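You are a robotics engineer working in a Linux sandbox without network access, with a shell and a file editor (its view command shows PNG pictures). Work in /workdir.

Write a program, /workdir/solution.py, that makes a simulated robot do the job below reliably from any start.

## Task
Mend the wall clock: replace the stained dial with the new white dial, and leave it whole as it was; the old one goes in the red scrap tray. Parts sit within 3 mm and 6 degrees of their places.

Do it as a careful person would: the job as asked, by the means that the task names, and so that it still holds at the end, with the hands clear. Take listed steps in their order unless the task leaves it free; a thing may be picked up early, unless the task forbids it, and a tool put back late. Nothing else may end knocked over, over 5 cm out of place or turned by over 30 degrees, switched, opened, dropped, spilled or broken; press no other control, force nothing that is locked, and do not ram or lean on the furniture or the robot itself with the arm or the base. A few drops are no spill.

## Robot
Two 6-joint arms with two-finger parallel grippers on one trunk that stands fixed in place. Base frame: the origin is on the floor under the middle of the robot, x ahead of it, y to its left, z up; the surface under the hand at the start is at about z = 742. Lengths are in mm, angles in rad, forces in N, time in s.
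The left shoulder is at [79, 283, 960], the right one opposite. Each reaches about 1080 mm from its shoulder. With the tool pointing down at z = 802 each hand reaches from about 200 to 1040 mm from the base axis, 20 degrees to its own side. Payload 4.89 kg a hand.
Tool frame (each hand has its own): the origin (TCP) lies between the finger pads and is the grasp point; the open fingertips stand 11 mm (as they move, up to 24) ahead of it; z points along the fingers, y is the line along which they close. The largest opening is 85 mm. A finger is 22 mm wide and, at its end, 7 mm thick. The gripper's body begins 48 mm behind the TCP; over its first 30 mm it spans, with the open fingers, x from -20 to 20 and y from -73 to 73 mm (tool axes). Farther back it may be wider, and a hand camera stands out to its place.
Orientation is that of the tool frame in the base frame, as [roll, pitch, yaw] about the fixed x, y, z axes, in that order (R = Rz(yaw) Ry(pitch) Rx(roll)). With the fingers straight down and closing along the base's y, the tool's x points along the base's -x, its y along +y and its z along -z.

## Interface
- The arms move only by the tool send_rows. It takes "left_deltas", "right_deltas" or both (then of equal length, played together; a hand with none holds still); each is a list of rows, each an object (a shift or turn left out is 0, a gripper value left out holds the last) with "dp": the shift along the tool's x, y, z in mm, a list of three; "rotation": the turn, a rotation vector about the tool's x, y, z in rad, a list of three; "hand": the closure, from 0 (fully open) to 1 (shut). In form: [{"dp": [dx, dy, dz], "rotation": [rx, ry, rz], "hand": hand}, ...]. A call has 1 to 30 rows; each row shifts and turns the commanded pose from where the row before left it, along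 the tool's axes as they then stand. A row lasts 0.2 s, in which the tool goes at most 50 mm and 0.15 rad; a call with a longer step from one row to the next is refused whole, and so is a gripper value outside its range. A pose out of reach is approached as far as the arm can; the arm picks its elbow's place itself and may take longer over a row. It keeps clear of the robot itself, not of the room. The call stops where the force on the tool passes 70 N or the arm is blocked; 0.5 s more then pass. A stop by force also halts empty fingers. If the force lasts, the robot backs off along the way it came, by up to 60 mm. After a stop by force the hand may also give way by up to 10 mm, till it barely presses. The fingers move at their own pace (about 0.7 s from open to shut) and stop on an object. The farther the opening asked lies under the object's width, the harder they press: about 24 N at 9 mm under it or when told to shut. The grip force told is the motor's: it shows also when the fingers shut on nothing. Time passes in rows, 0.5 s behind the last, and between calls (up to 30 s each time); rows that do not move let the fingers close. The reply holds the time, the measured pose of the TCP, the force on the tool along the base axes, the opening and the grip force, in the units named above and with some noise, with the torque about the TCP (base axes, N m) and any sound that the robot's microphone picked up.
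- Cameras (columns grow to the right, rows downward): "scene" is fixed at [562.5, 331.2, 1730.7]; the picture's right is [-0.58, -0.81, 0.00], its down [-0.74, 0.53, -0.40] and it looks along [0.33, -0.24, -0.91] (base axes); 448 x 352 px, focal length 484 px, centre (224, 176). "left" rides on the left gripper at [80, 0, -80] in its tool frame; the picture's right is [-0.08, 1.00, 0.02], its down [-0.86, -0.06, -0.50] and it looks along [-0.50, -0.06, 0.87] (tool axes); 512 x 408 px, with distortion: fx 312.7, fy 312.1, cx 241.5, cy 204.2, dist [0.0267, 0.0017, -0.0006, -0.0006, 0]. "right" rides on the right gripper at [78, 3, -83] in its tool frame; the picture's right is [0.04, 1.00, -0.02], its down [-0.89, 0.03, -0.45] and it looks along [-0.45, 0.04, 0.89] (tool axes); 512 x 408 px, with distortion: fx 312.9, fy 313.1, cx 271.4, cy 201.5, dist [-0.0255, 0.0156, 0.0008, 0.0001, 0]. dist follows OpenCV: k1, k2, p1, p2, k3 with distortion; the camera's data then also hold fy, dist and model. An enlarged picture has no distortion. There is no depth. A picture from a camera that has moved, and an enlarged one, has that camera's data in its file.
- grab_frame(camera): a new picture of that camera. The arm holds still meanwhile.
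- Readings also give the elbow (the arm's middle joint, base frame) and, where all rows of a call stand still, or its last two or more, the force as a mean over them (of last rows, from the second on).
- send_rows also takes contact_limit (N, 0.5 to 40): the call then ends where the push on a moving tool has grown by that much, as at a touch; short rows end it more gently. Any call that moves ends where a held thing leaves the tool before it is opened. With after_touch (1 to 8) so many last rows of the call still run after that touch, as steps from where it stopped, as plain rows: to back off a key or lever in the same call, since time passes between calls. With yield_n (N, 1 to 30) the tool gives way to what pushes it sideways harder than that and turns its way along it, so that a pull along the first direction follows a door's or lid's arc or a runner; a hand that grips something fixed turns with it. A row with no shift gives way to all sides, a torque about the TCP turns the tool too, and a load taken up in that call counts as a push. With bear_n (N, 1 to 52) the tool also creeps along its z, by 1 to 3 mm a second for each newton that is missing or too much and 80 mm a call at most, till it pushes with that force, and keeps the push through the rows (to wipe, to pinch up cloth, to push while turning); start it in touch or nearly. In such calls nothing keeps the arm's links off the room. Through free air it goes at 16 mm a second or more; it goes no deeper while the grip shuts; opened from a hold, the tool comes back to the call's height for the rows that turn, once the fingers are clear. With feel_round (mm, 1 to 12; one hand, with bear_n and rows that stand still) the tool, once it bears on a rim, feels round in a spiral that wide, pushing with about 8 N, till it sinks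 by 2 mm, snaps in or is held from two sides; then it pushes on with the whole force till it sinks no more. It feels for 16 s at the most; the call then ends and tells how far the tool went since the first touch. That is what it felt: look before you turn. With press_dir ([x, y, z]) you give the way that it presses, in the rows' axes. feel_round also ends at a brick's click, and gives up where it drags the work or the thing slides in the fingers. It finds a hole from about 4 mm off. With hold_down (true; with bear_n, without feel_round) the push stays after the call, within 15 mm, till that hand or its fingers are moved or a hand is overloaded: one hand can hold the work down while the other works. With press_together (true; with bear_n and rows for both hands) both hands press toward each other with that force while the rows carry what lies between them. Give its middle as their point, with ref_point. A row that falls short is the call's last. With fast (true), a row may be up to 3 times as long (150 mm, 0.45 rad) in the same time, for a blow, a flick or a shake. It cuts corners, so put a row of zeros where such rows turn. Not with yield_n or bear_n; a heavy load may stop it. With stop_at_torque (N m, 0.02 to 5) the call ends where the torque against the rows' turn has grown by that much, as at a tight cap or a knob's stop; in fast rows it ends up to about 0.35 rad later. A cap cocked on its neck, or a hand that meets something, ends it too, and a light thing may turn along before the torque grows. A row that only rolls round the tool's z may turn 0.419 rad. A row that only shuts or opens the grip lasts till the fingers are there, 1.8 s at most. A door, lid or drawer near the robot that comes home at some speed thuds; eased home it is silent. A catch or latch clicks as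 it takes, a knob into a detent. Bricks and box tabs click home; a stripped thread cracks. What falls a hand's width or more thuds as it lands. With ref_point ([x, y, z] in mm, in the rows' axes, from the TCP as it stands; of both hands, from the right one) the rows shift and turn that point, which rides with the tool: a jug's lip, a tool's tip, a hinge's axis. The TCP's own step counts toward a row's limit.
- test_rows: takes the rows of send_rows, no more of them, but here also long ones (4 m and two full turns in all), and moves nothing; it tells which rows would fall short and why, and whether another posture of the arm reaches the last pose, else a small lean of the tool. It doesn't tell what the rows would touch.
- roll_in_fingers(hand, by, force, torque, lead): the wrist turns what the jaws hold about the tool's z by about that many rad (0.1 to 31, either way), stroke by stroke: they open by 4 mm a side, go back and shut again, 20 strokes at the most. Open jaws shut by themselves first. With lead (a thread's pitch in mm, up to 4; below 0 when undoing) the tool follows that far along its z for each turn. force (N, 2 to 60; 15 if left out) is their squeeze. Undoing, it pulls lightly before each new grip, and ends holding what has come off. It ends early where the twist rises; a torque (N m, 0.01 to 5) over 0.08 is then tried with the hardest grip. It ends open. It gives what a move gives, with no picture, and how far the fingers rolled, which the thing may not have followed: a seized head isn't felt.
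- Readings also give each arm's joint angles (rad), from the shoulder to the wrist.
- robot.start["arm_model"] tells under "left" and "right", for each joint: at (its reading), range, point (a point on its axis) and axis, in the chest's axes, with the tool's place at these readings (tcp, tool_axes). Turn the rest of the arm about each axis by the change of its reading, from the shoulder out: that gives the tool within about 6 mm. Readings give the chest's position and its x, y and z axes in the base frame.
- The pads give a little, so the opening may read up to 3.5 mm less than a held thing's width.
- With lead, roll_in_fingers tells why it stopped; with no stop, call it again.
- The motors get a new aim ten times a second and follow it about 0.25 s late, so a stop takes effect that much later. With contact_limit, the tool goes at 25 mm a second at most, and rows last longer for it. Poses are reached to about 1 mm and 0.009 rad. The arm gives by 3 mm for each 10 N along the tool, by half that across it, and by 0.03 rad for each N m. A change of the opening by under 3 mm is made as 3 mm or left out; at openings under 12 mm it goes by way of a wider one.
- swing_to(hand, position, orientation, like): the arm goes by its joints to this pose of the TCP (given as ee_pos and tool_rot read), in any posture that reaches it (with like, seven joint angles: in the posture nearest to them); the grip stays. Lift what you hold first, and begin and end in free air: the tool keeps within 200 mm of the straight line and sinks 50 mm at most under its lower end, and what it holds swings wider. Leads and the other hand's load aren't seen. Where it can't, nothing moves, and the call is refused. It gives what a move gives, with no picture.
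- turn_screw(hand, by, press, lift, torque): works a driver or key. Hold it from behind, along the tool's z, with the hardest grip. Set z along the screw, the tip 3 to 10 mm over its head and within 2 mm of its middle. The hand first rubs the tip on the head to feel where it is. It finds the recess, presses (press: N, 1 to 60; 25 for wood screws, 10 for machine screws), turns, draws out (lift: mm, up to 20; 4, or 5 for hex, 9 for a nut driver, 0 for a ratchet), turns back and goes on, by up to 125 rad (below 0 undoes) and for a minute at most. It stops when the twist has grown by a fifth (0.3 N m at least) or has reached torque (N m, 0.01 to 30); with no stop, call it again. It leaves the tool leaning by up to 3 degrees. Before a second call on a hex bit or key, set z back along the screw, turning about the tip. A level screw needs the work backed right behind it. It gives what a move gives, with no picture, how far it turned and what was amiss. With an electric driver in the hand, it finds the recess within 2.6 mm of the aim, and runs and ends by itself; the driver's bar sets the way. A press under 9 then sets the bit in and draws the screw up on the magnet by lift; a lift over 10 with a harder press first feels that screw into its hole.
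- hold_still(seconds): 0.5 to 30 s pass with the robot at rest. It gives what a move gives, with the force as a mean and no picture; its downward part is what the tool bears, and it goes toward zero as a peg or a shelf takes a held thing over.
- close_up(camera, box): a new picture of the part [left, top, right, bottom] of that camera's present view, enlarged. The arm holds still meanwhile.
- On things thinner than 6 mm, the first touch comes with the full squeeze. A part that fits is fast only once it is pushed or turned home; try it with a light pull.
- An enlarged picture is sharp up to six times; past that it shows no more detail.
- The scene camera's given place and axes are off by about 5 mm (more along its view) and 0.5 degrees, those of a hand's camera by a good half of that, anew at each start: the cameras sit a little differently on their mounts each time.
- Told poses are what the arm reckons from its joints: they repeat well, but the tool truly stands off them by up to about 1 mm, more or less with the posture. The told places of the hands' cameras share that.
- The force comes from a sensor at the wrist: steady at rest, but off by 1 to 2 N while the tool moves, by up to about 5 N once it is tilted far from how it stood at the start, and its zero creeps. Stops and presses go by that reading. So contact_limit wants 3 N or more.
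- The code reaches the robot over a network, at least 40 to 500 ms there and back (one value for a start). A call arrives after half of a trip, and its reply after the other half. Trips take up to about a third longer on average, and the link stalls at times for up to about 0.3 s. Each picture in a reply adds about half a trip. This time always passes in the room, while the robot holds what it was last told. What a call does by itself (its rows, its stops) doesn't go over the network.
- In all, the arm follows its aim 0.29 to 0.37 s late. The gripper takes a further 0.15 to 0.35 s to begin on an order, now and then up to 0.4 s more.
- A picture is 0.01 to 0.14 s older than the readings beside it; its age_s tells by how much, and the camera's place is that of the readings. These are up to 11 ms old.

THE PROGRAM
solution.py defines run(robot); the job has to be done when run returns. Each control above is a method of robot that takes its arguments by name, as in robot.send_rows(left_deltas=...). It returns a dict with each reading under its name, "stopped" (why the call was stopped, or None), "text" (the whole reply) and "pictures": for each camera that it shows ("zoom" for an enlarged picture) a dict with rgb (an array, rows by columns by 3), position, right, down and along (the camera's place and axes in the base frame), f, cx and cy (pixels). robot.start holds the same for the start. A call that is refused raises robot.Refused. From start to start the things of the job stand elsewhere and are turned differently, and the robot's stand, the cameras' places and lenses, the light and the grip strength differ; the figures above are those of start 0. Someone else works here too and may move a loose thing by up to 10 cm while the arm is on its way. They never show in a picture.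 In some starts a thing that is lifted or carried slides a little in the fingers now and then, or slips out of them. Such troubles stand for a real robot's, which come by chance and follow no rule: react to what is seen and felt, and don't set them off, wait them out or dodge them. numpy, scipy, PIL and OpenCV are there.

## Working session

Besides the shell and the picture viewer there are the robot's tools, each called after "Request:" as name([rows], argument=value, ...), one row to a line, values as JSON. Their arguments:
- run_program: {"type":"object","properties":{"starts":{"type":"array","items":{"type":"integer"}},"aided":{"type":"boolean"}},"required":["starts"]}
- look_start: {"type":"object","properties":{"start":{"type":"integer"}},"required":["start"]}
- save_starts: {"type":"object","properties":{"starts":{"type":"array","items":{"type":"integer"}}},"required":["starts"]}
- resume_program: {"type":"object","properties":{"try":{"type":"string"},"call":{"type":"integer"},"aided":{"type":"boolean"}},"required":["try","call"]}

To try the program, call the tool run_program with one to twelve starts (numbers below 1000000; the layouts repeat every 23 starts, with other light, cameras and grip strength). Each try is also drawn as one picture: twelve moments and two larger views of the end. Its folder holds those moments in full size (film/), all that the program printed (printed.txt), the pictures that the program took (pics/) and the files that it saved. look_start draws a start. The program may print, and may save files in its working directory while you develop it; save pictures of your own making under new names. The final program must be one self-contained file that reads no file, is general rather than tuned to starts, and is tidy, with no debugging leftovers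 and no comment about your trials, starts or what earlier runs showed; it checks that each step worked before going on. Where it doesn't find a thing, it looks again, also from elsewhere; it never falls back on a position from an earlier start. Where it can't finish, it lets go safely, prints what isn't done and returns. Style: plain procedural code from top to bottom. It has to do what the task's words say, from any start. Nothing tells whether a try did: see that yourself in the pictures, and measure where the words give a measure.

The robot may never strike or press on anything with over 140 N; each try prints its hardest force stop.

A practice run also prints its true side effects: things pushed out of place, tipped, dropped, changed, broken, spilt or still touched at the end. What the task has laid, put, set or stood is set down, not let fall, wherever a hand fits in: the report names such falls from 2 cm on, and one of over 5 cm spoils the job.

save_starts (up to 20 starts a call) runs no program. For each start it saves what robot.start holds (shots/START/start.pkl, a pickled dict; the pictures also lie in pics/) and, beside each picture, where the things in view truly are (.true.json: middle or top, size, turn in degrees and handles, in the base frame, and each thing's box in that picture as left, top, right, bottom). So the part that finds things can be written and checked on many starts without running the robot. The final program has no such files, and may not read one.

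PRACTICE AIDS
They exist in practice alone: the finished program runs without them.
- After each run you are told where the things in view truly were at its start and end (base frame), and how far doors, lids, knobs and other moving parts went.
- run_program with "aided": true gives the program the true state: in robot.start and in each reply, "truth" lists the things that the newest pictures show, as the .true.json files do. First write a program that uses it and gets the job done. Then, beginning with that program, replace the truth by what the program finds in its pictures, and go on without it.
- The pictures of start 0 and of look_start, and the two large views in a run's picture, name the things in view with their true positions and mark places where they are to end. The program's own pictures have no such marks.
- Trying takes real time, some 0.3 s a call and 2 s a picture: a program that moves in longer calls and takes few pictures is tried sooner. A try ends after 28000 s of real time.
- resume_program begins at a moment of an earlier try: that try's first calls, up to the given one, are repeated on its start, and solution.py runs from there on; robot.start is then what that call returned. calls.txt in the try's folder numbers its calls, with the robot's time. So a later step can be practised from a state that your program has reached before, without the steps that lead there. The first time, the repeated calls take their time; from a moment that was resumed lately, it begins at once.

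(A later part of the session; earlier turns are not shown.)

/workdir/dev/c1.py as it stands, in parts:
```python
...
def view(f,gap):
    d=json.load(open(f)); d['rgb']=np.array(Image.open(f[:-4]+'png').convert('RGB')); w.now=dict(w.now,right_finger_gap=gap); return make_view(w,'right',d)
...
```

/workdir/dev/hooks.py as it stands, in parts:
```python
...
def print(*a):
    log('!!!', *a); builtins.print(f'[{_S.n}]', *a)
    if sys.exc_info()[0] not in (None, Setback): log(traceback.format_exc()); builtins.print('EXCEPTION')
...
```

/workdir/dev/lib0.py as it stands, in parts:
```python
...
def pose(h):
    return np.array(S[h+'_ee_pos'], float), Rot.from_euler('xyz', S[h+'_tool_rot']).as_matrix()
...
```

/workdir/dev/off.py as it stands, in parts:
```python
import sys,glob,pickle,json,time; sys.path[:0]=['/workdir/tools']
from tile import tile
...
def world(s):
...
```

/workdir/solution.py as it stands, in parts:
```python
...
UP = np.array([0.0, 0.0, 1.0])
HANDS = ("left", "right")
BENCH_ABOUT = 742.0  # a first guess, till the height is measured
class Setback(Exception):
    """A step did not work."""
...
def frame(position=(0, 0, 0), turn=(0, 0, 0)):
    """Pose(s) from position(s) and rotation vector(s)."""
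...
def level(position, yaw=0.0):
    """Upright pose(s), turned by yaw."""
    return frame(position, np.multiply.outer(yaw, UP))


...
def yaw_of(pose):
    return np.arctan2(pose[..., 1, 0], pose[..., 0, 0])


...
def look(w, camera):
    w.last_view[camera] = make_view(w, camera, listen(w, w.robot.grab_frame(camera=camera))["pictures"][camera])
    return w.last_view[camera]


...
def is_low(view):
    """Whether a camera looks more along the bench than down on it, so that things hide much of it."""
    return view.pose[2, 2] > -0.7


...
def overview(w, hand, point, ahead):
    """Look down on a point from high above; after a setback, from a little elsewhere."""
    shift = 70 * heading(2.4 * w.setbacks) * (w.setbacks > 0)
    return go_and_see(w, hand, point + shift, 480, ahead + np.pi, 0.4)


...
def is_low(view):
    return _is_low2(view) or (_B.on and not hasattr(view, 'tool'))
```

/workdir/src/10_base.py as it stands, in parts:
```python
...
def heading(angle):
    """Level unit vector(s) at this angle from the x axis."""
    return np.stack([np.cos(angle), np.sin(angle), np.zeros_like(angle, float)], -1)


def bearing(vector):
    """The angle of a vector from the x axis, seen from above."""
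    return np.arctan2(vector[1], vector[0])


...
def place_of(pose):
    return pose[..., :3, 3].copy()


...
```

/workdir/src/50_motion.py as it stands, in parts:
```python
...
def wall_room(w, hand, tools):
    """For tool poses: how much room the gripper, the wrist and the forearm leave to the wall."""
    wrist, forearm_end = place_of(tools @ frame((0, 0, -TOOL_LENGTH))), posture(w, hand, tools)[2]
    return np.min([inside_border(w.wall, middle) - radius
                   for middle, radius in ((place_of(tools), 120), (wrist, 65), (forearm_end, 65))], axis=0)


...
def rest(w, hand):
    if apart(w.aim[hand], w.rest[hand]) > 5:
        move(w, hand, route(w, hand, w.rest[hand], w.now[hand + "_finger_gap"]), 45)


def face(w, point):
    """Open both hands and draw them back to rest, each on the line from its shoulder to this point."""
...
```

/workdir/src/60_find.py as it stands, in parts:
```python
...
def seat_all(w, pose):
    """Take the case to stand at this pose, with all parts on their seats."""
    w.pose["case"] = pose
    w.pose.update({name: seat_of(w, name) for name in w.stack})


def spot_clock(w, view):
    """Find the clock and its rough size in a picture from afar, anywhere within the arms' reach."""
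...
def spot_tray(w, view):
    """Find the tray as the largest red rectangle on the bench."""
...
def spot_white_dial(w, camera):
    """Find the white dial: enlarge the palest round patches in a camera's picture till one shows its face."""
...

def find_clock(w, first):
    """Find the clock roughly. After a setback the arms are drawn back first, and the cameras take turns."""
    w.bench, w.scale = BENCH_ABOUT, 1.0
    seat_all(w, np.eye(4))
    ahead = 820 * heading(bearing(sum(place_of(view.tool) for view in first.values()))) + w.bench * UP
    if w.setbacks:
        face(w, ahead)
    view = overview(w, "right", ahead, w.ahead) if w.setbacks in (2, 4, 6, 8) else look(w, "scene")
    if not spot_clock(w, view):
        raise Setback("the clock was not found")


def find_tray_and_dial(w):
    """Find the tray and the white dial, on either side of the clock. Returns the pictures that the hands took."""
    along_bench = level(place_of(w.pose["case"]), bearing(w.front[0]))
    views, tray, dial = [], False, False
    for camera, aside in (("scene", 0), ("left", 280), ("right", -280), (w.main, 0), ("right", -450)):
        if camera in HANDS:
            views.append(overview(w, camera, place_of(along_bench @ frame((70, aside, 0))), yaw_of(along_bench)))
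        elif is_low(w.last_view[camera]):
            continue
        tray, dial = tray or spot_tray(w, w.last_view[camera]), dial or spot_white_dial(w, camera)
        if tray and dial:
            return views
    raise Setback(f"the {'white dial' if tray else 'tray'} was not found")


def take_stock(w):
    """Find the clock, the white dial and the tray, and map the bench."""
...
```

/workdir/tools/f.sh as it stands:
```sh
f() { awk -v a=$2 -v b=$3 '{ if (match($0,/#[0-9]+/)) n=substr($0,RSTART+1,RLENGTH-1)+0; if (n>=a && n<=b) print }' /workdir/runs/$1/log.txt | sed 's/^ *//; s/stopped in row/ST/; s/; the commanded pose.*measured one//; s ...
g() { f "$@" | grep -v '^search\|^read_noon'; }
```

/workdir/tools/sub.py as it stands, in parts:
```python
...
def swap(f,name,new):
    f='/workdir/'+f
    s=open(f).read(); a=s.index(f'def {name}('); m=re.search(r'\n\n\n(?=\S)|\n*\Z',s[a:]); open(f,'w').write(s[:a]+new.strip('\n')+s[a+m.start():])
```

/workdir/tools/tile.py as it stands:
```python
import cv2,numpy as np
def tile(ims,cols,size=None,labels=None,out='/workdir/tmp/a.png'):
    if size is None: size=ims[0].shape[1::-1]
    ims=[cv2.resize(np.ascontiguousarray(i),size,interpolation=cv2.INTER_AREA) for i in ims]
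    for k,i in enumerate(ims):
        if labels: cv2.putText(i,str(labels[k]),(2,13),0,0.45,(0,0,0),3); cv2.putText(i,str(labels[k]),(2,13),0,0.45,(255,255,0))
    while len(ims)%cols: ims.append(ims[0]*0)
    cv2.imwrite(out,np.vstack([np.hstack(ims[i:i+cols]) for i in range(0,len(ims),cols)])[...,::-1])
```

```bash
cd /workdir; grep -m3 "search\|spot_clock" runs/084_start1027/log.txt | cut -c1-200; for s in 211 1041 1098 1064 1027 1124 15 19; do echo "== $s"; grep "spot_clock.*True\|spot_tray\|spot_white\|map_bench" runs/084_start$s/log.txt | sed 's/np.float64//g; s/array//g; s/\[[0-9.]*s\]//; s/\(\.[0-9][0-9]\)[0-9]*/\1/g; s/ tilt 0.0//; s/truetilt.[0-9.]*//; s/  */ /g' | cut -c1-120 | tail -7; done; cat > dev/m5.py <<'E'
import sys,os; sys.path.insert(0,'/workdir/dev')
import off
from off import *
off.move=lambda *a,**k:None; off.route=lambda *a,**k:None
WW={k:world(k) for k in range(23)}; R=[]
for s in sorted(map(int,os.listdir('/workdir/shots'))):
    st=pickle.load(open(f'/workdir/shots/{s}/start.pkl','rb')); w=WW[s%23]
    face(w,820*heading(bearing(np.add(st['left_ee_pos'],st['right_ee_pos'])))); a=wall_room(w,'left',w.rest['left'])
    face(w,place_of(w.pose['case'])); R.append((round(float(a)),round(float(wall_room(w,'left',w.rest['left']))),s,s%23))
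print(sorted(R)[:10])
E
python3 dev/m5.py
```

```text
  search [1.7s]   v2 n=57759 mark 0.42
  spot_clock [1.8s] True scale 0.970 case at [560.88 657.89 742.  ] yaw 0.0 tilt 0.0  ERR [-70.69 303.96   2.  ] yaw -44.0 truetilt 0
  search [0.4s]   v6 n=8463 mark 0.26
== 211
 spot_clock True scale 1.06 case at [833.07 126.76 742. ] yaw 0.0 ERR [-7.58 -2.08 3. ] yaw -8.0 
 map_bench front (([0.99, 0.12, 0. ]), (643.37)) wall (([ 0.12, -0.99, -0. ]), (-579.15))
 spot_tray True tray at [908.65 462.69 739.03] yaw 81.4 ERR [-0.35 0.69 1.03] yaw 89.4 size [200.62 185.04]
 spot_white_dial False white dial: unknown
 spot_white_dial True white dial at [ 910.74 -154.48 739.03] yaw -169.9 ERR [ 1.31 -0.27 1.03] yaw 0.1 
 map_bench front (([0.99, 0.12, 0. ]), (645.61)) wall (([ 0.12, -0.99, -0. ]), (-579.15))
== 1041
 spot_clock True scale 0.97 case at [800.75 98.01 742. ] yaw 0.0 ERR [ -1.78 -24. 10. ] yaw 4.0 
 map_bench front (([1. , 0.08, 0. ]), (562.10)) wall (([ 0.08, -1. , -0. ]), (-529.60))
 spot_tray True tray at [862.96 385.8 731.97] yaw 14.5 ERR [1.96 0.8 0.97] yaw 0.5 size [184.29 183.16]
 spot_white_dial False white dial: unknown
 spot_white_dial True white dial at [ 832.9 -146.92 731.97] yaw 143.6 ERR [-1.74 -1.28 -0.03] yaw -0.4 
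 map_bench front (([1. , 0.1, 0. ]), (566.87)) wall (([ 0.1, -1. , -0. ]), (-561.33))
== 1098
 spot_clock True scale 1.01 case at [855.07 -67.63 742. ] yaw 0.0 ERR [1.6 8.18 6. ] yaw 21.0 
 map_bench front (([ 0.98, -0.2 , 0. ]), (574.79)) wall (([-0.2 , -0.98, 0. ]), (-596.58))
 spot_tray False tray: unknown size 0
 spot_white_dial True white dial at [882.42 186.93 735.28] yaw 102.1 ERR [ 1.48 0.33 -0.72] yaw 0.1 
 spot_tray True tray at [ 792.56 -363.74 735.28] yaw 69.9 ERR [-0.44 -1.74 -0.72] yaw 89.9 size [176.38 166.62]
 map_bench front (([ 0.98, -0.2 , 0. ]), (578.41)) wall (([-0.2 , -0.98, 0. ]), (-602.58))
== 1064
 spot_clock True scale 0.97 case at [804.63 112.64 742. ] yaw 0.0 ERR [ 2.1 -9.37 10. ] yaw 4.0 
 map_bench front (([1. , 0.09, 0. ]), (564.36)) wall (([ 0.09, -1. , -0. ]), (-559.23))
 spot_tray True tray at [859.76 388.08 731.63] yaw 14.5 ERR [-1.24 3.08 0.63] yaw 0.5 size [183.13 181.84]
 spot_white_dial False white dial: unknown
 spot_white_dial True white dial at [ 833.87 -146.52 731.63] yaw 143.6 ERR [-0.77 -0.87 -0.37] yaw -0.4 
 map_bench front (([1. , 0.1, 0. ]), (563.35)) wall (([ 0.1, -1. , -0. ]), (-560.94))
== 1027
 spot_clock True scale 0.97 case at [560.88 657.89 742. ] yaw 0.0 ERR [-70.69 303.96 2. ] yaw -44.0 
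 map_bench front (([0.85, 0.52, 0. ]), (572.21)) wall (([ 0.52, -0.85, -0. ]), (-573.15))
 spot_clock True scale 0.99 case at [624.74 356.08 742. ] yaw 0.0 ERR [-6.83 2.15 2. ] yaw -44.0 
 map_bench front (([0.86, 0.52, 0. ]), (570.84)) wall (([ 0.52, -0.86, -0. ]), (-453.12))
 spot_tray True tray at [790.1 135.55 740.21] yaw 13.2 size [176.59 191.48]
 spot_white_dial True white dial at [577.64 660.48 740.21] yaw -171.0 ERR [0.19 0.77 0.21] yaw 0.0 
 map_bench front (([0.86, 0.52, 0. ]), (572.48)) wall (([ 0.52, -0.86, -0. ]), (-456.12))
== 1124
 spot_clock True scale 0.94 case at [737.76 235.71 742. ] yaw 0.0 ERR [ 0.67 0.65 -5. ] yaw -17.0 
 map_bench front (([0.99, 0.15, 0. ]), (613.96)) wall (([ 0.15, -0.99, -0. ]), (-663.15))
 spot_tray True tray at [760.25 502.26 748.83] yaw 34.8 size [177.74 192.73]
 spot_white_dial True white dial at [931.79 27.62 748.83] yaw -175.2 ERR [-1.19 -1.73 1.83] yaw -0.2 
 map_bench front (([0.99, 0.15, 0. ]), (612.88)) wall (([ 0.15, -0.99, -0. ]), (-657.15))
== 15
 spot_clock True scale 1.01 case at [630.15 353.87 742. ] yaw 0.0 ERR [-1.42 -0.06 2. ] yaw -44.0 
 map_bench front (([0.85, 0.52, 0. ]), (571.15)) wall (([ 0.52, -0.85, -0. ]), (-535.35))
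 spot_tray False tray: unknown size 0
 spot_white_dial True white dial at [577.91 658.99 739.6 ] yaw -170.7 ERR [ 0.47 -0.72 -0.4 ] yaw 0.3 
 spot_tray True tray at [789.34 139.01 739.6 ] yaw 13.6 ERR [ 0.34 1.01 -0.4 ] yaw -0.4 size [177.79 194.28]
 map_bench front (([0.85, 0.52, 0. ]), (575.59)) wall (([ 0.52, -0.85, -0. ]), (-538.35))
== 19
 spot_white_dial False white dial: unknown
 spot_clock True scale 1.06 case at [ 762.46 -405.31 742. ] yaw 0.0 ERR [-0.16 0.36 4. ] yaw 37.0 
 map_bench front (([ 0.84, -0.54, 0. ]), (577.83)) wall (([-0.54, -0.84, 0. ]), (-538.58))
 spot_tray True tray at [ 894.04 -209.46 738.94] yaw 74.5 ERR [-0.96 1.54 0.94] yaw 89.5 size [191.42 155.45]
 spot_white_dial False white dial: unknown
 spot_white_dial True white dial at [ 484.1 -581.51 738.94] yaw 59.1 ERR [1.68 0.78 0.94] yaw 0.1 
 map_bench front (([ 0.84, -0.54, 0. ]), (575.71)) wall (([-0.54, -0.84, 0. ]), (-541.58))
[(51, 90, 1010, 21), (63, 78, 111, 19), (63, 90, 1125, 21), (65, 78, 42, 19), (66, 78, 1008, 19), (67, 78, 65, 19), (68, 90, 1033, 21), (70, 78, 203, 19), (71, 100, 1058, 0), (73, 90, 1102, 21)]
```

```bash
cd /workdir && python3 - <<'E'
import sys,glob; sys.path.insert(0,'/workdir/tools')
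from sub import *
swap('src/60_find.py','find_clock','''
def find_clock(w, first):
    """Draw the arms back out of the picture and find the clock roughly. After setbacks the cameras take turns."""
    w.bench, w.scale = BENCH_ABOUT, 1.0
    seat_all(w, np.eye(4))
    ahead = 820 * heading(bearing(sum(place_of(view.tool) for view in first.values()))) + w.bench * UP
    face(w, ahead)
    if not spot_clock(w, overview(w, "right", ahead, w.ahead) if w.setbacks % 2 else look(w, "scene")):
        raise Setback("the clock was not found")
''')
swap('src/60_find.py','find_tray_and_dial','''
def find_tray_and_dial(w):
    """Find the tray and the white dial, on either side of the clock. Returns the pictures that the hands took."""
    at_clock = level(place_of(w.pose["case"]), bearing(w.front[0]))
    views, tray, dial = [], False, False
    for camera, beyond, aside in (("scene", 0, 0), ("left", 70, 280), ("right", 70, -280), (w.main, 70, 0),
                                  ("right", -80, -380), ("left", -80, 280)):
        if camera in HANDS:
            views.append(overview(w, camera, place_of(at_clock @ frame((beyond, aside, 0))), yaw_of(at_clock)))
        elif is_low(w.last_view[camera]):
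            continue
        tray, dial = tray or spot_tray(w, w.last_view[camera]), dial or spot_white_dial(w, camera)
        if tray and dial:
            return views
    raise Setback(f"the {'white dial' if tray else 'tray'} was not found")
''')
E
./build.sh final; awk 'length>120' solution.py | wc -l; cp solution.py tmp/solution_v085.py; rm -rf tmp/src_v085; cp -r src tmp/src_v085; sed -n '1,16p' solution.py
```

```text
0
"""Mend the wall clock: take it apart, scrap the stained dial, fit the white one, rebuild it at 3:00.

Every part is found by matching a model of its edges to the pictures: where it lies, again while it
is held, and once more after it is let go. Poses are 4 x 4 matrices; lengths are mm, angles rad.
`w` holds all that is known of the robot and the work (see new_world).
"""
from types import SimpleNamespace

import cv2
import numpy as np
from scipy import ndimage
from scipy.spatial.transform import Rotation

UP = np.array([0.0, 0.0, 1.0])
HANDS = ("left", "right")
BENCH_ABOUT = 742.0  # a first guess, till the height is measured
```

Request:
run_program(starts=[219,220,221,222,223,224,225,226,227,228,229,230])

```text
start 219: the program ran to its end; ended at 581 s after 302 calls; force stops 0; side effects: none; picture: runs/085_start219/film.png
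truly, at the start (base frame, mm): clock case middle [862.0, -17.0, 763.0], turned -109.0 degrees; white dial middle [812.0, -266.0, 740.0], turned 77.0 degrees; hour hand middle [844.0, -25.0, 771.0], turned 161.0 degrees; minute hand middle [870.0, -20.0, 781.0], turned -109.0 degrees; brass hand cap middle [849.0, -13.0, 794.0], turned -109.0 degrees; cream bezel middle [849.0, -13.0, 773.0], turned -109.0 degrees; stained dial middle [853.0, -14.0, 771.0], turned -109.0 degrees; scrap top [972.0, 237.0, 736.0], turned -69.0 degrees; red scrap tray middle [972.0, 237.0, 745.0], turned -69.0 degrees
truly, at the end (base frame, mm): clock case middle [862.0, -17.0, 763.0], turned -109.0 degrees; white dial middle [852.0, -13.0, 771.0], turned -108.0 degrees; hour hand middle [845.0, -25.0, 771.0], turned 162.0 degrees; minute hand middle [869.0, -19.0, 781.0], turned -109.0 degrees; brass hand cap middle [848.0, -13.0, 794.0], turned -108.0 degrees; cream bezel middle [848.0, -13.0, 773.0], turned -108.0 degrees; stained dial middle [980.0, 240.0, 744.0], turned -101.0 degrees; scrap top [972.0, 237.0, 736.0], turned -69.0 degrees
The clock is mended and the stained dial lies in the tray.

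start 220: the program ran to its end; ended at 517 s after 283 calls; force stops 0; side effects: none; picture: runs/085_start220/film.png
truly, at the start (base frame, mm): clock case middle [874.0, 51.0, 769.0], turned -95.0 degrees; white dial middle [814.0, -161.0, 747.0], turned -132.0 degrees; hour hand middle [859.0, 40.0, 777.0], turned 175.0 degrees; minute hand middle [881.0, 51.0, 786.0], turned -95.0 degrees; brass hand cap middle [860.0, 52.0, 799.0], turned -95.0 degrees; cream bezel middle [860.0, 52.0, 779.0], turned -95.0 degrees; stained dial middle [864.0, 52.0, 777.0], turned -95.0 degrees; scrap top [932.0, 343.0, 743.0], turned -96.0 degrees; green paint sample middle [655.0, -414.0, 758.0], turned -130.0 degrees; fern stamp middle [789.0, -415.0, 753.0], turned -10.0 degrees; blue paint sample middle [659.0, -506.0, 758.0], turned -84.0 degrees; pink knob pack middle [896.0, -454.0, 758.0], turned -82.0 degrees; dark wax puck middle [752.0, -565.0, 752.0], turned -75.0 degrees; red scrap tray middle [932.0, 343.0, 752.0], turned -96.0 degrees
truly, at the end (base frame, mm): clock case middle [872.0, 51.0, 769.0], turned -95.0 degrees; white dial middle [863.0, 52.0, 777.0], turned -95.0 degrees; hour hand middle [858.0, 39.0, 777.0], turned 175.0 degrees; minute hand middle [880.0, 50.0, 786.0], turned -95.0 degrees; brass hand cap middle [859.0, 52.0, 799.0], turned -95.0 degrees; cream bezel middle [859.0, 52.0, 779.0], turned -96.0 degrees; stained dial middle [935.0, 356.0, 751.0], turned -76.0 degrees; scrap top [932.0, 343.0, 743.0], turned -96.0 degrees; green paint sample middle [655.0, -414.0, 758.0], turned -130.0 degrees
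The clock is mended and the stained dial lies in the tray.

start 221: the program ran to its end; ended at 523 s after 272 calls; force stops 0; side effects: none; picture: runs/085_start221/film.png
truly, at the start (base frame, mm): clock case middle [803.0, -11.0, 774.0], turned -91.0 degrees; white dial middle [873.0, -311.0, 750.0], turned -129.0 degrees; hour hand middle [788.0, -25.0, 782.0], turned 179.0 degrees; minute hand middle [811.0, -11.0, 792.0], turned -91.0 degrees; brass hand cap middle [788.0, -11.0, 805.0], turned -91.0 degrees; cream bezel middle [788.0, -11.0, 784.0], turned -91.0 degrees; stained dial middle [793.0, -11.0, 782.0], turned -91.0 degrees; scrap top [872.0, 243.0, 746.0], turned -76.0 degrees; green paint sample middle [559.0, -504.0, 762.0], turned -60.0 degrees; fern stamp middle [715.0, -495.0, 754.0], turned -8.0 degrees; pink knob pack middle [805.0, -541.0, 788.0], turned -1.0 degrees; red scrap tray middle [872.0, 243.0, 755.0], turned -76.0 degrees
truly, at the end (base frame, mm): clock case middle [804.0, -11.0, 774.0], turned -91.0 degrees; white dial middle [794.0, -11.0, 782.0], turned -91.0 degrees; hour hand middle [789.0, -24.0, 782.0], turned 180.0 degrees; minute hand middle [812.0, -10.0, 792.0], turned -91.0 degrees; brass hand cap middle [789.0, -10.0, 805.0], turned -91.0 degrees; cream bezel middle [789.0, -10.0, 784.0], turned -92.0 degrees; stained dial middle [870.0, 253.0, 754.0], turned -66.0 degrees; scrap top [872.0, 243.0, 746.0], turned -76.0 degrees; green paint sample middle [559.0, -504.0, 762.0], turned -60.0 degrees
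The clock is mended and the stained dial lies in the tray.

start 222: the program ran to its end; ended at 679 s after 309 calls; force stops 0; side effects: none; picture: runs/085_start222/film.png
truly, at the start (base frame, mm): clock case middle [642.0, 364.0, 772.0], turned -46.0 degrees; white dial middle [573.0, 659.0, 748.0], turned 99.0 degrees; hour hand middle [641.0, 344.0, 780.0], turned -136.0 degrees; minute hand middle [648.0, 369.0, 790.0], turned -46.0 degrees; brass hand cap middle [632.0, 354.0, 803.0], turned -46.0 degrees; cream bezel middle [632.0, 354.0, 782.0], turned -46.0 degrees; stained dial middle [635.0, 357.0, 780.0], turned -46.0 degrees; scrap top [789.0, 138.0, 744.0], turned -76.0 degrees
truly, at the end (base frame, mm): clock case middle [642.0, 363.0, 772.0], turned -46.0 degrees; white dial middle [635.0, 356.0, 780.0], turned -46.0 degrees; hour hand middle [640.0, 344.0, 780.0], turned -136.0 degrees; minute hand middle [647.0, 369.0, 790.0], turned -46.0 degrees; brass hand cap middle [631.0, 353.0, 803.0], turned -47.0 degrees; cream bezel middle [631.0, 353.0, 782.0], turned -45.0 degrees; stained dial middle [791.0, 145.0, 752.0], turned -56.0 degrees; scrap top [789.0, 138.0, 744.0], turned -76.0 degrees
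truly, parts that move: brown carton left wall turns from 90 (shut) to 0 (open) degrees: 2 at the start, 2 to 2 on the way, 2 at the end; brown carton left top flap turns from 90 (shut) to 0 (open) degrees: 0 at the start, 0 to 0 on the way, 0 at the end
Setback: stopped in row 5 (left hand): the held thing left the tool; the commanded pose is now the measured one
The clock is mended and the stained dial lies in the tray.

start 223: the program ran to its end; ended at 555 s after 267 calls; force stops 0; side effects: none; picture: runs/085_start223/film.png
truly, at the start (base frame, mm): clock case middle [783.0, -226.0, 775.0], turned -124.0 degrees; white dial middle [761.0, -489.0, 750.0], turned -82.0 degrees; hour hand middle [762.0, -229.0, 784.0], turned 146.0 degrees; minute hand middle [790.0, -231.0, 795.0], turned -124.0 degrees; brass hand cap middle [770.0, -217.0, 809.0], turned -124.0 degrees; cream bezel middle [770.0, -217.0, 786.0], turned -124.0 degrees; stained dial middle [774.0, -220.0, 784.0], turned -124.0 degrees; scrap top [985.0, -21.0, 745.0], turned -146.0 degrees; green paint sample middle [391.0, -623.0, 761.0], turned -67.0 degrees; fern stamp middle [591.0, -654.0, 753.0], turned -23.0 degrees; blue paint sample middle [389.0, -705.0, 761.0], turned -112.0 degrees
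truly, at the end (base frame, mm): clock case middle [783.0, -226.0, 775.0], turned -124.0 degrees; white dial middle [773.0, -221.0, 784.0], turned -124.0 degrees; hour hand middle [762.0, -229.0, 784.0], turned 146.0 degrees; minute hand middle [790.0, -231.0, 795.0], turned -124.0 degrees; brass hand cap middle [770.0, -218.0, 809.0], turned -124.0 degrees; cream bezel middle [770.0, -218.0, 786.0], turned -124.0 degrees; stained dial middle [985.0, -25.0, 753.0], turned 143.0 degrees; scrap top [985.0, -21.0, 745.0], turned -146.0 degrees; green paint sample middle [391.0, -623.0, 761.0], turned -67.0 degrees
The clock is mended and the stained dial lies in the tray.

start 224: the program ran to its end; ended at 537 s after 282 calls; force stops 0; side effects: none; picture: runs/085_start224/film.png
truly, at the start (base frame, mm): clock case middle [867.0, -81.0, 767.0], turned -111.0 degrees; white dial middle [880.0, 191.0, 744.0], turned 12.0 degrees; hour hand middle [849.0, -88.0, 775.0], turned 159.0 degrees; minute hand middle [875.0, -84.0, 785.0], turned -111.0 degrees; brass hand cap middle [854.0, -76.0, 798.0], turned -111.0 degrees; cream bezel middle [854.0, -76.0, 777.0], turned -111.0 degrees; stained dial middle [858.0, -77.0, 775.0], turned -111.0 degrees; scrap top [793.0, -362.0, 740.0], turned -110.0 degrees; green paint sample middle [576.0, -478.0, 756.0], turned -77.0 degrees; blue paint sample middle [578.0, -600.0, 756.0], turned -85.0 degrees; red scrap tray middle [793.0, -362.0, 748.0], turned -110.0 degrees; fern stamp middle [704.0, -619.0, 749.0], turned 2.0 degrees; dark wax puck middle [630.0, -688.0, 750.0], turned 61.0 degrees; pink knob pack middle [813.0, -624.0, 754.0], turned -81.0 degrees
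truly, at the end (base frame, mm): clock case middle [867.0, -81.0, 767.0], turned -112.0 degrees; white dial middle [859.0, -78.0, 775.0], turned -111.0 degrees; hour hand middle [849.0, -89.0, 775.0], turned 158.0 degrees; minute hand middle [875.0, -84.0, 785.0], turned -112.0 degrees; brass hand cap middle [854.0, -76.0, 798.0], turned -111.0 degrees; cream bezel middle [854.0, -76.0, 777.0], turned -112.0 degrees; stained dial middle [792.0, -367.0, 747.0], turned -140.0 degrees; scrap top [793.0, -362.0, 740.0], turned -110.0 degrees; green paint sample middle [576.0, -478.0, 756.0], turned -77.0 degrees
The clock is mended and the stained dial lies in the tray.

start 225: the program ran to its end; ended at 579 s after 288 calls; force stops 0; side effects: none; picture: runs/085_start225/film.png
truly, at the start (base frame, mm): clock case middle [865.0, -46.0, 777.0], turned -118.0 degrees; white dial middle [866.0, -313.0, 754.0], turned 109.0 degrees; hour hand middle [845.0, -51.0, 786.0], turned 152.0 degrees; minute hand middle [872.0, -50.0, 796.0], turned -118.0 degrees; brass hand cap middle [852.0, -39.0, 810.0], turned -118.0 degrees; cream bezel middle [852.0, -39.0, 788.0], turned -118.0 degrees; stained dial middle [856.0, -41.0, 786.0], turned -118.0 degrees; scrap top [990.0, 215.0, 749.0], turned -123.0 degrees; red scrap tray middle [990.0, 215.0, 758.0], turned -123.0 degrees; green paint sample middle [641.0, -496.0, 764.0], turned -52.0 degrees; fern stamp middle [773.0, -486.0, 757.0], turned -15.0 degrees
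truly, at the end (base frame, mm): clock case middle [863.0, -45.0, 777.0], turned -117.0 degrees; white dial middle [853.0, -39.0, 786.0], turned -117.0 degrees; hour hand middle [843.0, -50.0, 786.0], turned 153.0 degrees; minute hand middle [870.0, -48.0, 796.0], turned -117.0 degrees; brass hand cap middle [850.0, -38.0, 810.0], turned -117.0 degrees; cream bezel middle [850.0, -38.0, 788.0], turned -118.0 degrees; stained dial middle [994.0, 222.0, 757.0], turned -122.0 degrees; scrap top [990.0, 215.0, 749.0], turned -123.0 degrees; green paint sample middle [641.0, -496.0, 764.0], turned -52.0 degrees
The clock is mended and the stained dial lies in the tray.

start 226: the program ran to its end; ended at 964 s after 482 calls; force stops 0; side effects: none; picture: runs/085_start226/film.png
truly, at the start (base frame, mm): clock case middle [775.0, -415.0, 772.0], turned -127.0 degrees; white dial middle [485.0, -578.0, 746.0], turned -31.0 degrees; hour hand middle [754.0, -417.0, 781.0], turned 143.0 degrees; minute hand middle [782.0, -420.0, 791.0], turned -127.0 degrees; brass hand cap middle [763.0, -406.0, 805.0], turned -127.0 degrees; cream bezel middle [763.0, -406.0, 783.0], turned -127.0 degrees; stained dial middle [767.0, -408.0, 781.0], turned -127.0 degrees; scrap top [895.0, -211.0, 742.0], turned -105.0 degrees; fern stamp middle [418.0, -778.0, 750.0], turned 11.0 degrees; green paint sample middle [305.0, -737.0, 758.0], turned -85.0 degrees
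truly, at the end (base frame, mm): clock case middle [776.0, -416.0, 772.0], turned -127.0 degrees; white dial middle [768.0, -410.0, 781.0], turned -127.0 degrees; hour hand middle [756.0, -418.0, 781.0], turned 143.0 degrees; minute hand middle [783.0, -422.0, 791.0], turned -127.0 degrees; brass hand cap middle [764.0, -407.0, 805.0], turned 61.0 degrees; cream bezel middle [764.0, -407.0, 783.0], turned -124.0 degrees; stained dial middle [902.0, -206.0, 750.0], turned -145.0 degrees; scrap top [895.0, -211.0, 742.0], turned -105.0 degrees
Setback: stopped in row 8 (right hand): the held thing left the tool; the commanded pose is now the measured one
Setback: the fingers met something above the cap
Setback: the fingers met something above the cap
Setback: the fingers met something above the cap
Setback: the fingers met something above the cap
The clock is mended and the stained dial lies in the tray.

start 227: the program ran to its end; ended at 623 s after 287 calls; force stops 0; side effects: none; picture: runs/085_start227/film.png
truly, at the start (base frame, mm): clock case middle [750.0, 239.0, 777.0], turned -73.0 degrees; white dial middle [929.0, 29.0, 755.0], turned 95.0 degrees; hour hand middle [741.0, 223.0, 785.0], turned -163.0 degrees; minute hand middle [758.0, 242.0, 794.0], turned -73.0 degrees; brass hand cap middle [737.0, 235.0, 807.0], turned -73.0 degrees; cream bezel middle [737.0, 235.0, 787.0], turned -73.0 degrees; stained dial middle [741.0, 237.0, 785.0], turned -73.0 degrees; scrap top [760.0, 506.0, 751.0], turned -55.0 degrees; red scrap tray middle [760.0, 506.0, 759.0], turned -55.0 degrees; green paint sample middle [713.0, -279.0, 767.0], turned -116.0 degrees
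truly, at the end (base frame, mm): clock case middle [749.0, 240.0, 777.0], turned -72.0 degrees; white dial middle [740.0, 236.0, 785.0], turned -71.0 degrees; hour hand middle [740.0, 223.0, 785.0], turned -162.0 degrees; minute hand middle [756.0, 242.0, 794.0], turned -71.0 degrees; brass hand cap middle [736.0, 235.0, 807.0], turned -69.0 degrees; cream bezel middle [736.0, 235.0, 787.0], turned -72.0 degrees; stained dial middle [758.0, 513.0, 759.0], turned -55.0 degrees; scrap top [760.0, 506.0, 751.0], turned -55.0 degrees
truly, parts that move: brown carton left bottom flap turns from 90 (shut) to 0 (open) degrees: 0 at the start, 0 to 0 on the way, 0 at the end
The clock is mended and the stained dial lies in the tray.

start 228: the program ran to its end; ended at 502 s after 263 calls; force stops 0; side effects: none; picture: runs/085_start228/film.png
truly, at the start (base frame, mm): clock case middle [831.0, 223.0, 771.0], turned -73.0 degrees; white dial middle [913.0, -20.0, 749.0], turned -155.0 degrees; hour hand middle [822.0, 207.0, 779.0], turned -163.0 degrees; minute hand middle [838.0, 225.0, 789.0], turned -73.0 degrees; brass hand cap middle [818.0, 219.0, 801.0], turned -73.0 degrees; cream bezel middle [818.0, 219.0, 781.0], turned -73.0 degrees; stained dial middle [822.0, 220.0, 779.0], turned -73.0 degrees; scrap top [795.0, 463.0, 746.0], turned -55.0 degrees; red scrap tray middle [795.0, 463.0, 754.0], turned -55.0 degrees; green paint sample middle [702.0, -217.0, 762.0], turned -106.0 degrees; fern stamp middle [793.0, -147.0, 754.0], turned 16.0 degrees
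truly, at the end (base frame, mm): clock case middle [831.0, 223.0, 771.0], turned -72.0 degrees; white dial middle [822.0, 220.0, 779.0], turned -72.0 degrees; hour hand middle [822.0, 207.0, 779.0], turned -162.0 degrees; minute hand middle [838.0, 226.0, 789.0], turned -72.0 degrees; brass hand cap middle [818.0, 219.0, 801.0], turned -73.0 degrees; cream bezel middle [818.0, 219.0, 781.0], turned -72.0 degrees; stained dial middle [790.0, 469.0, 753.0], turned -55.0 degrees; scrap top [795.0, 463.0, 746.0], turned -55.0 degrees
The clock is mended and the stained dial lies in the tray.

start 229: the program ran to its end; ended at 564 s after 279 calls; force stops 0; side effects: none; picture: runs/085_start229/film.png
truly, at the start (base frame, mm): clock case middle [893.0, 87.0, 766.0], turned -72.0 degrees; white dial middle [784.0, -174.0, 741.0], turned 160.0 degrees; hour hand middle [882.0, 68.0, 775.0], turned -162.0 degrees; minute hand middle [901.0, 89.0, 786.0], turned -72.0 degrees; brass hand cap middle [878.0, 82.0, 799.0], turned -72.0 degrees; cream bezel middle [878.0, 82.0, 777.0], turned -72.0 degrees; stained dial middle [882.0, 83.0, 775.0], turned -72.0 degrees; scrap top [848.0, 403.0, 736.0], turned -73.0 degrees; red scrap tray middle [848.0, 403.0, 745.0], turned -73.0 degrees; fern stamp middle [785.0, -347.0, 745.0], turned -12.0 degrees; green paint sample middle [726.0, -419.0, 752.0], turned -105.0 degrees
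truly, at the end (base frame, mm): clock case middle [893.0, 87.0, 766.0], turned -72.0 degrees; white dial middle [883.0, 84.0, 775.0], turned -72.0 degrees; hour hand middle [882.0, 68.0, 775.0], turned -163.0 degrees; minute hand middle [900.0, 90.0, 786.0], turned -70.0 degrees; brass hand cap middle [878.0, 82.0, 799.0], turned -73.0 degrees; cream bezel middle [878.0, 82.0, 777.0], turned -71.0 degrees; stained dial middle [849.0, 417.0, 745.0], turned -34.0 degrees; scrap top [849.0, 403.0, 736.0], turned -73.0 degrees
The clock is mended and the stained dial lies in the tray.

start 230: the program ran to its end; ended at 654 s after 285 calls; force stops 0; side effects: none; picture: runs/085_start230/film.png
truly, at the start (base frame, mm): clock case middle [869.0, 41.0, 775.0], turned -99.0 degrees; white dial middle [885.0, -181.0, 750.0], turned 91.0 degrees; hour hand middle [852.0, 30.0, 784.0], turned 171.0 degrees; minute hand middle [878.0, 40.0, 794.0], turned -99.0 degrees; brass hand cap middle [854.0, 44.0, 808.0], turned -99.0 degrees; cream bezel middle [854.0, 44.0, 786.0], turned -99.0 degrees; stained dial middle [859.0, 43.0, 784.0], turned -99.0 degrees; scrap top [914.0, 304.0, 746.0], turned -104.0 degrees; green paint sample middle [648.0, -467.0, 761.0], turned -127.0 degrees
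truly, at the end (base frame, mm): clock case middle [869.0, 42.0, 775.0], turned -99.0 degrees; white dial middle [859.0, 44.0, 784.0], turned -99.0 degrees; hour hand middle [851.0, 30.0, 784.0], turned 171.0 degrees; minute hand middle [877.0, 40.0, 794.0], turned -99.0 degrees; brass hand cap middle [854.0, 44.0, 808.0], turned -99.0 degrees; cream bezel middle [854.0, 44.0, 786.0], turned -99.0 degrees; stained dial middle [919.0, 317.0, 754.0], turned -64.0 degrees; scrap top [914.0, 304.0, 746.0], turned -104.0 degrees
The clock is mended and the stained dial lies in the tray.
```

```bash
cd /workdir; python3 - <<'E'
import sys,glob; sys.path.insert(0,'tools')
from tile import *
fs=sorted(glob.glob('runs/085_start226/pics/*.png'))
z=[f for f in fs if 'zoom' in f]
print(len(z))
fs=z[1::2][:19]+z[-3:]+fs[-6:]
tile([cv2.imread(f)[...,::-1] for f in fs],7,(220,176),[f.split('/')[-1] for f in fs])
E
```

```text
61
```

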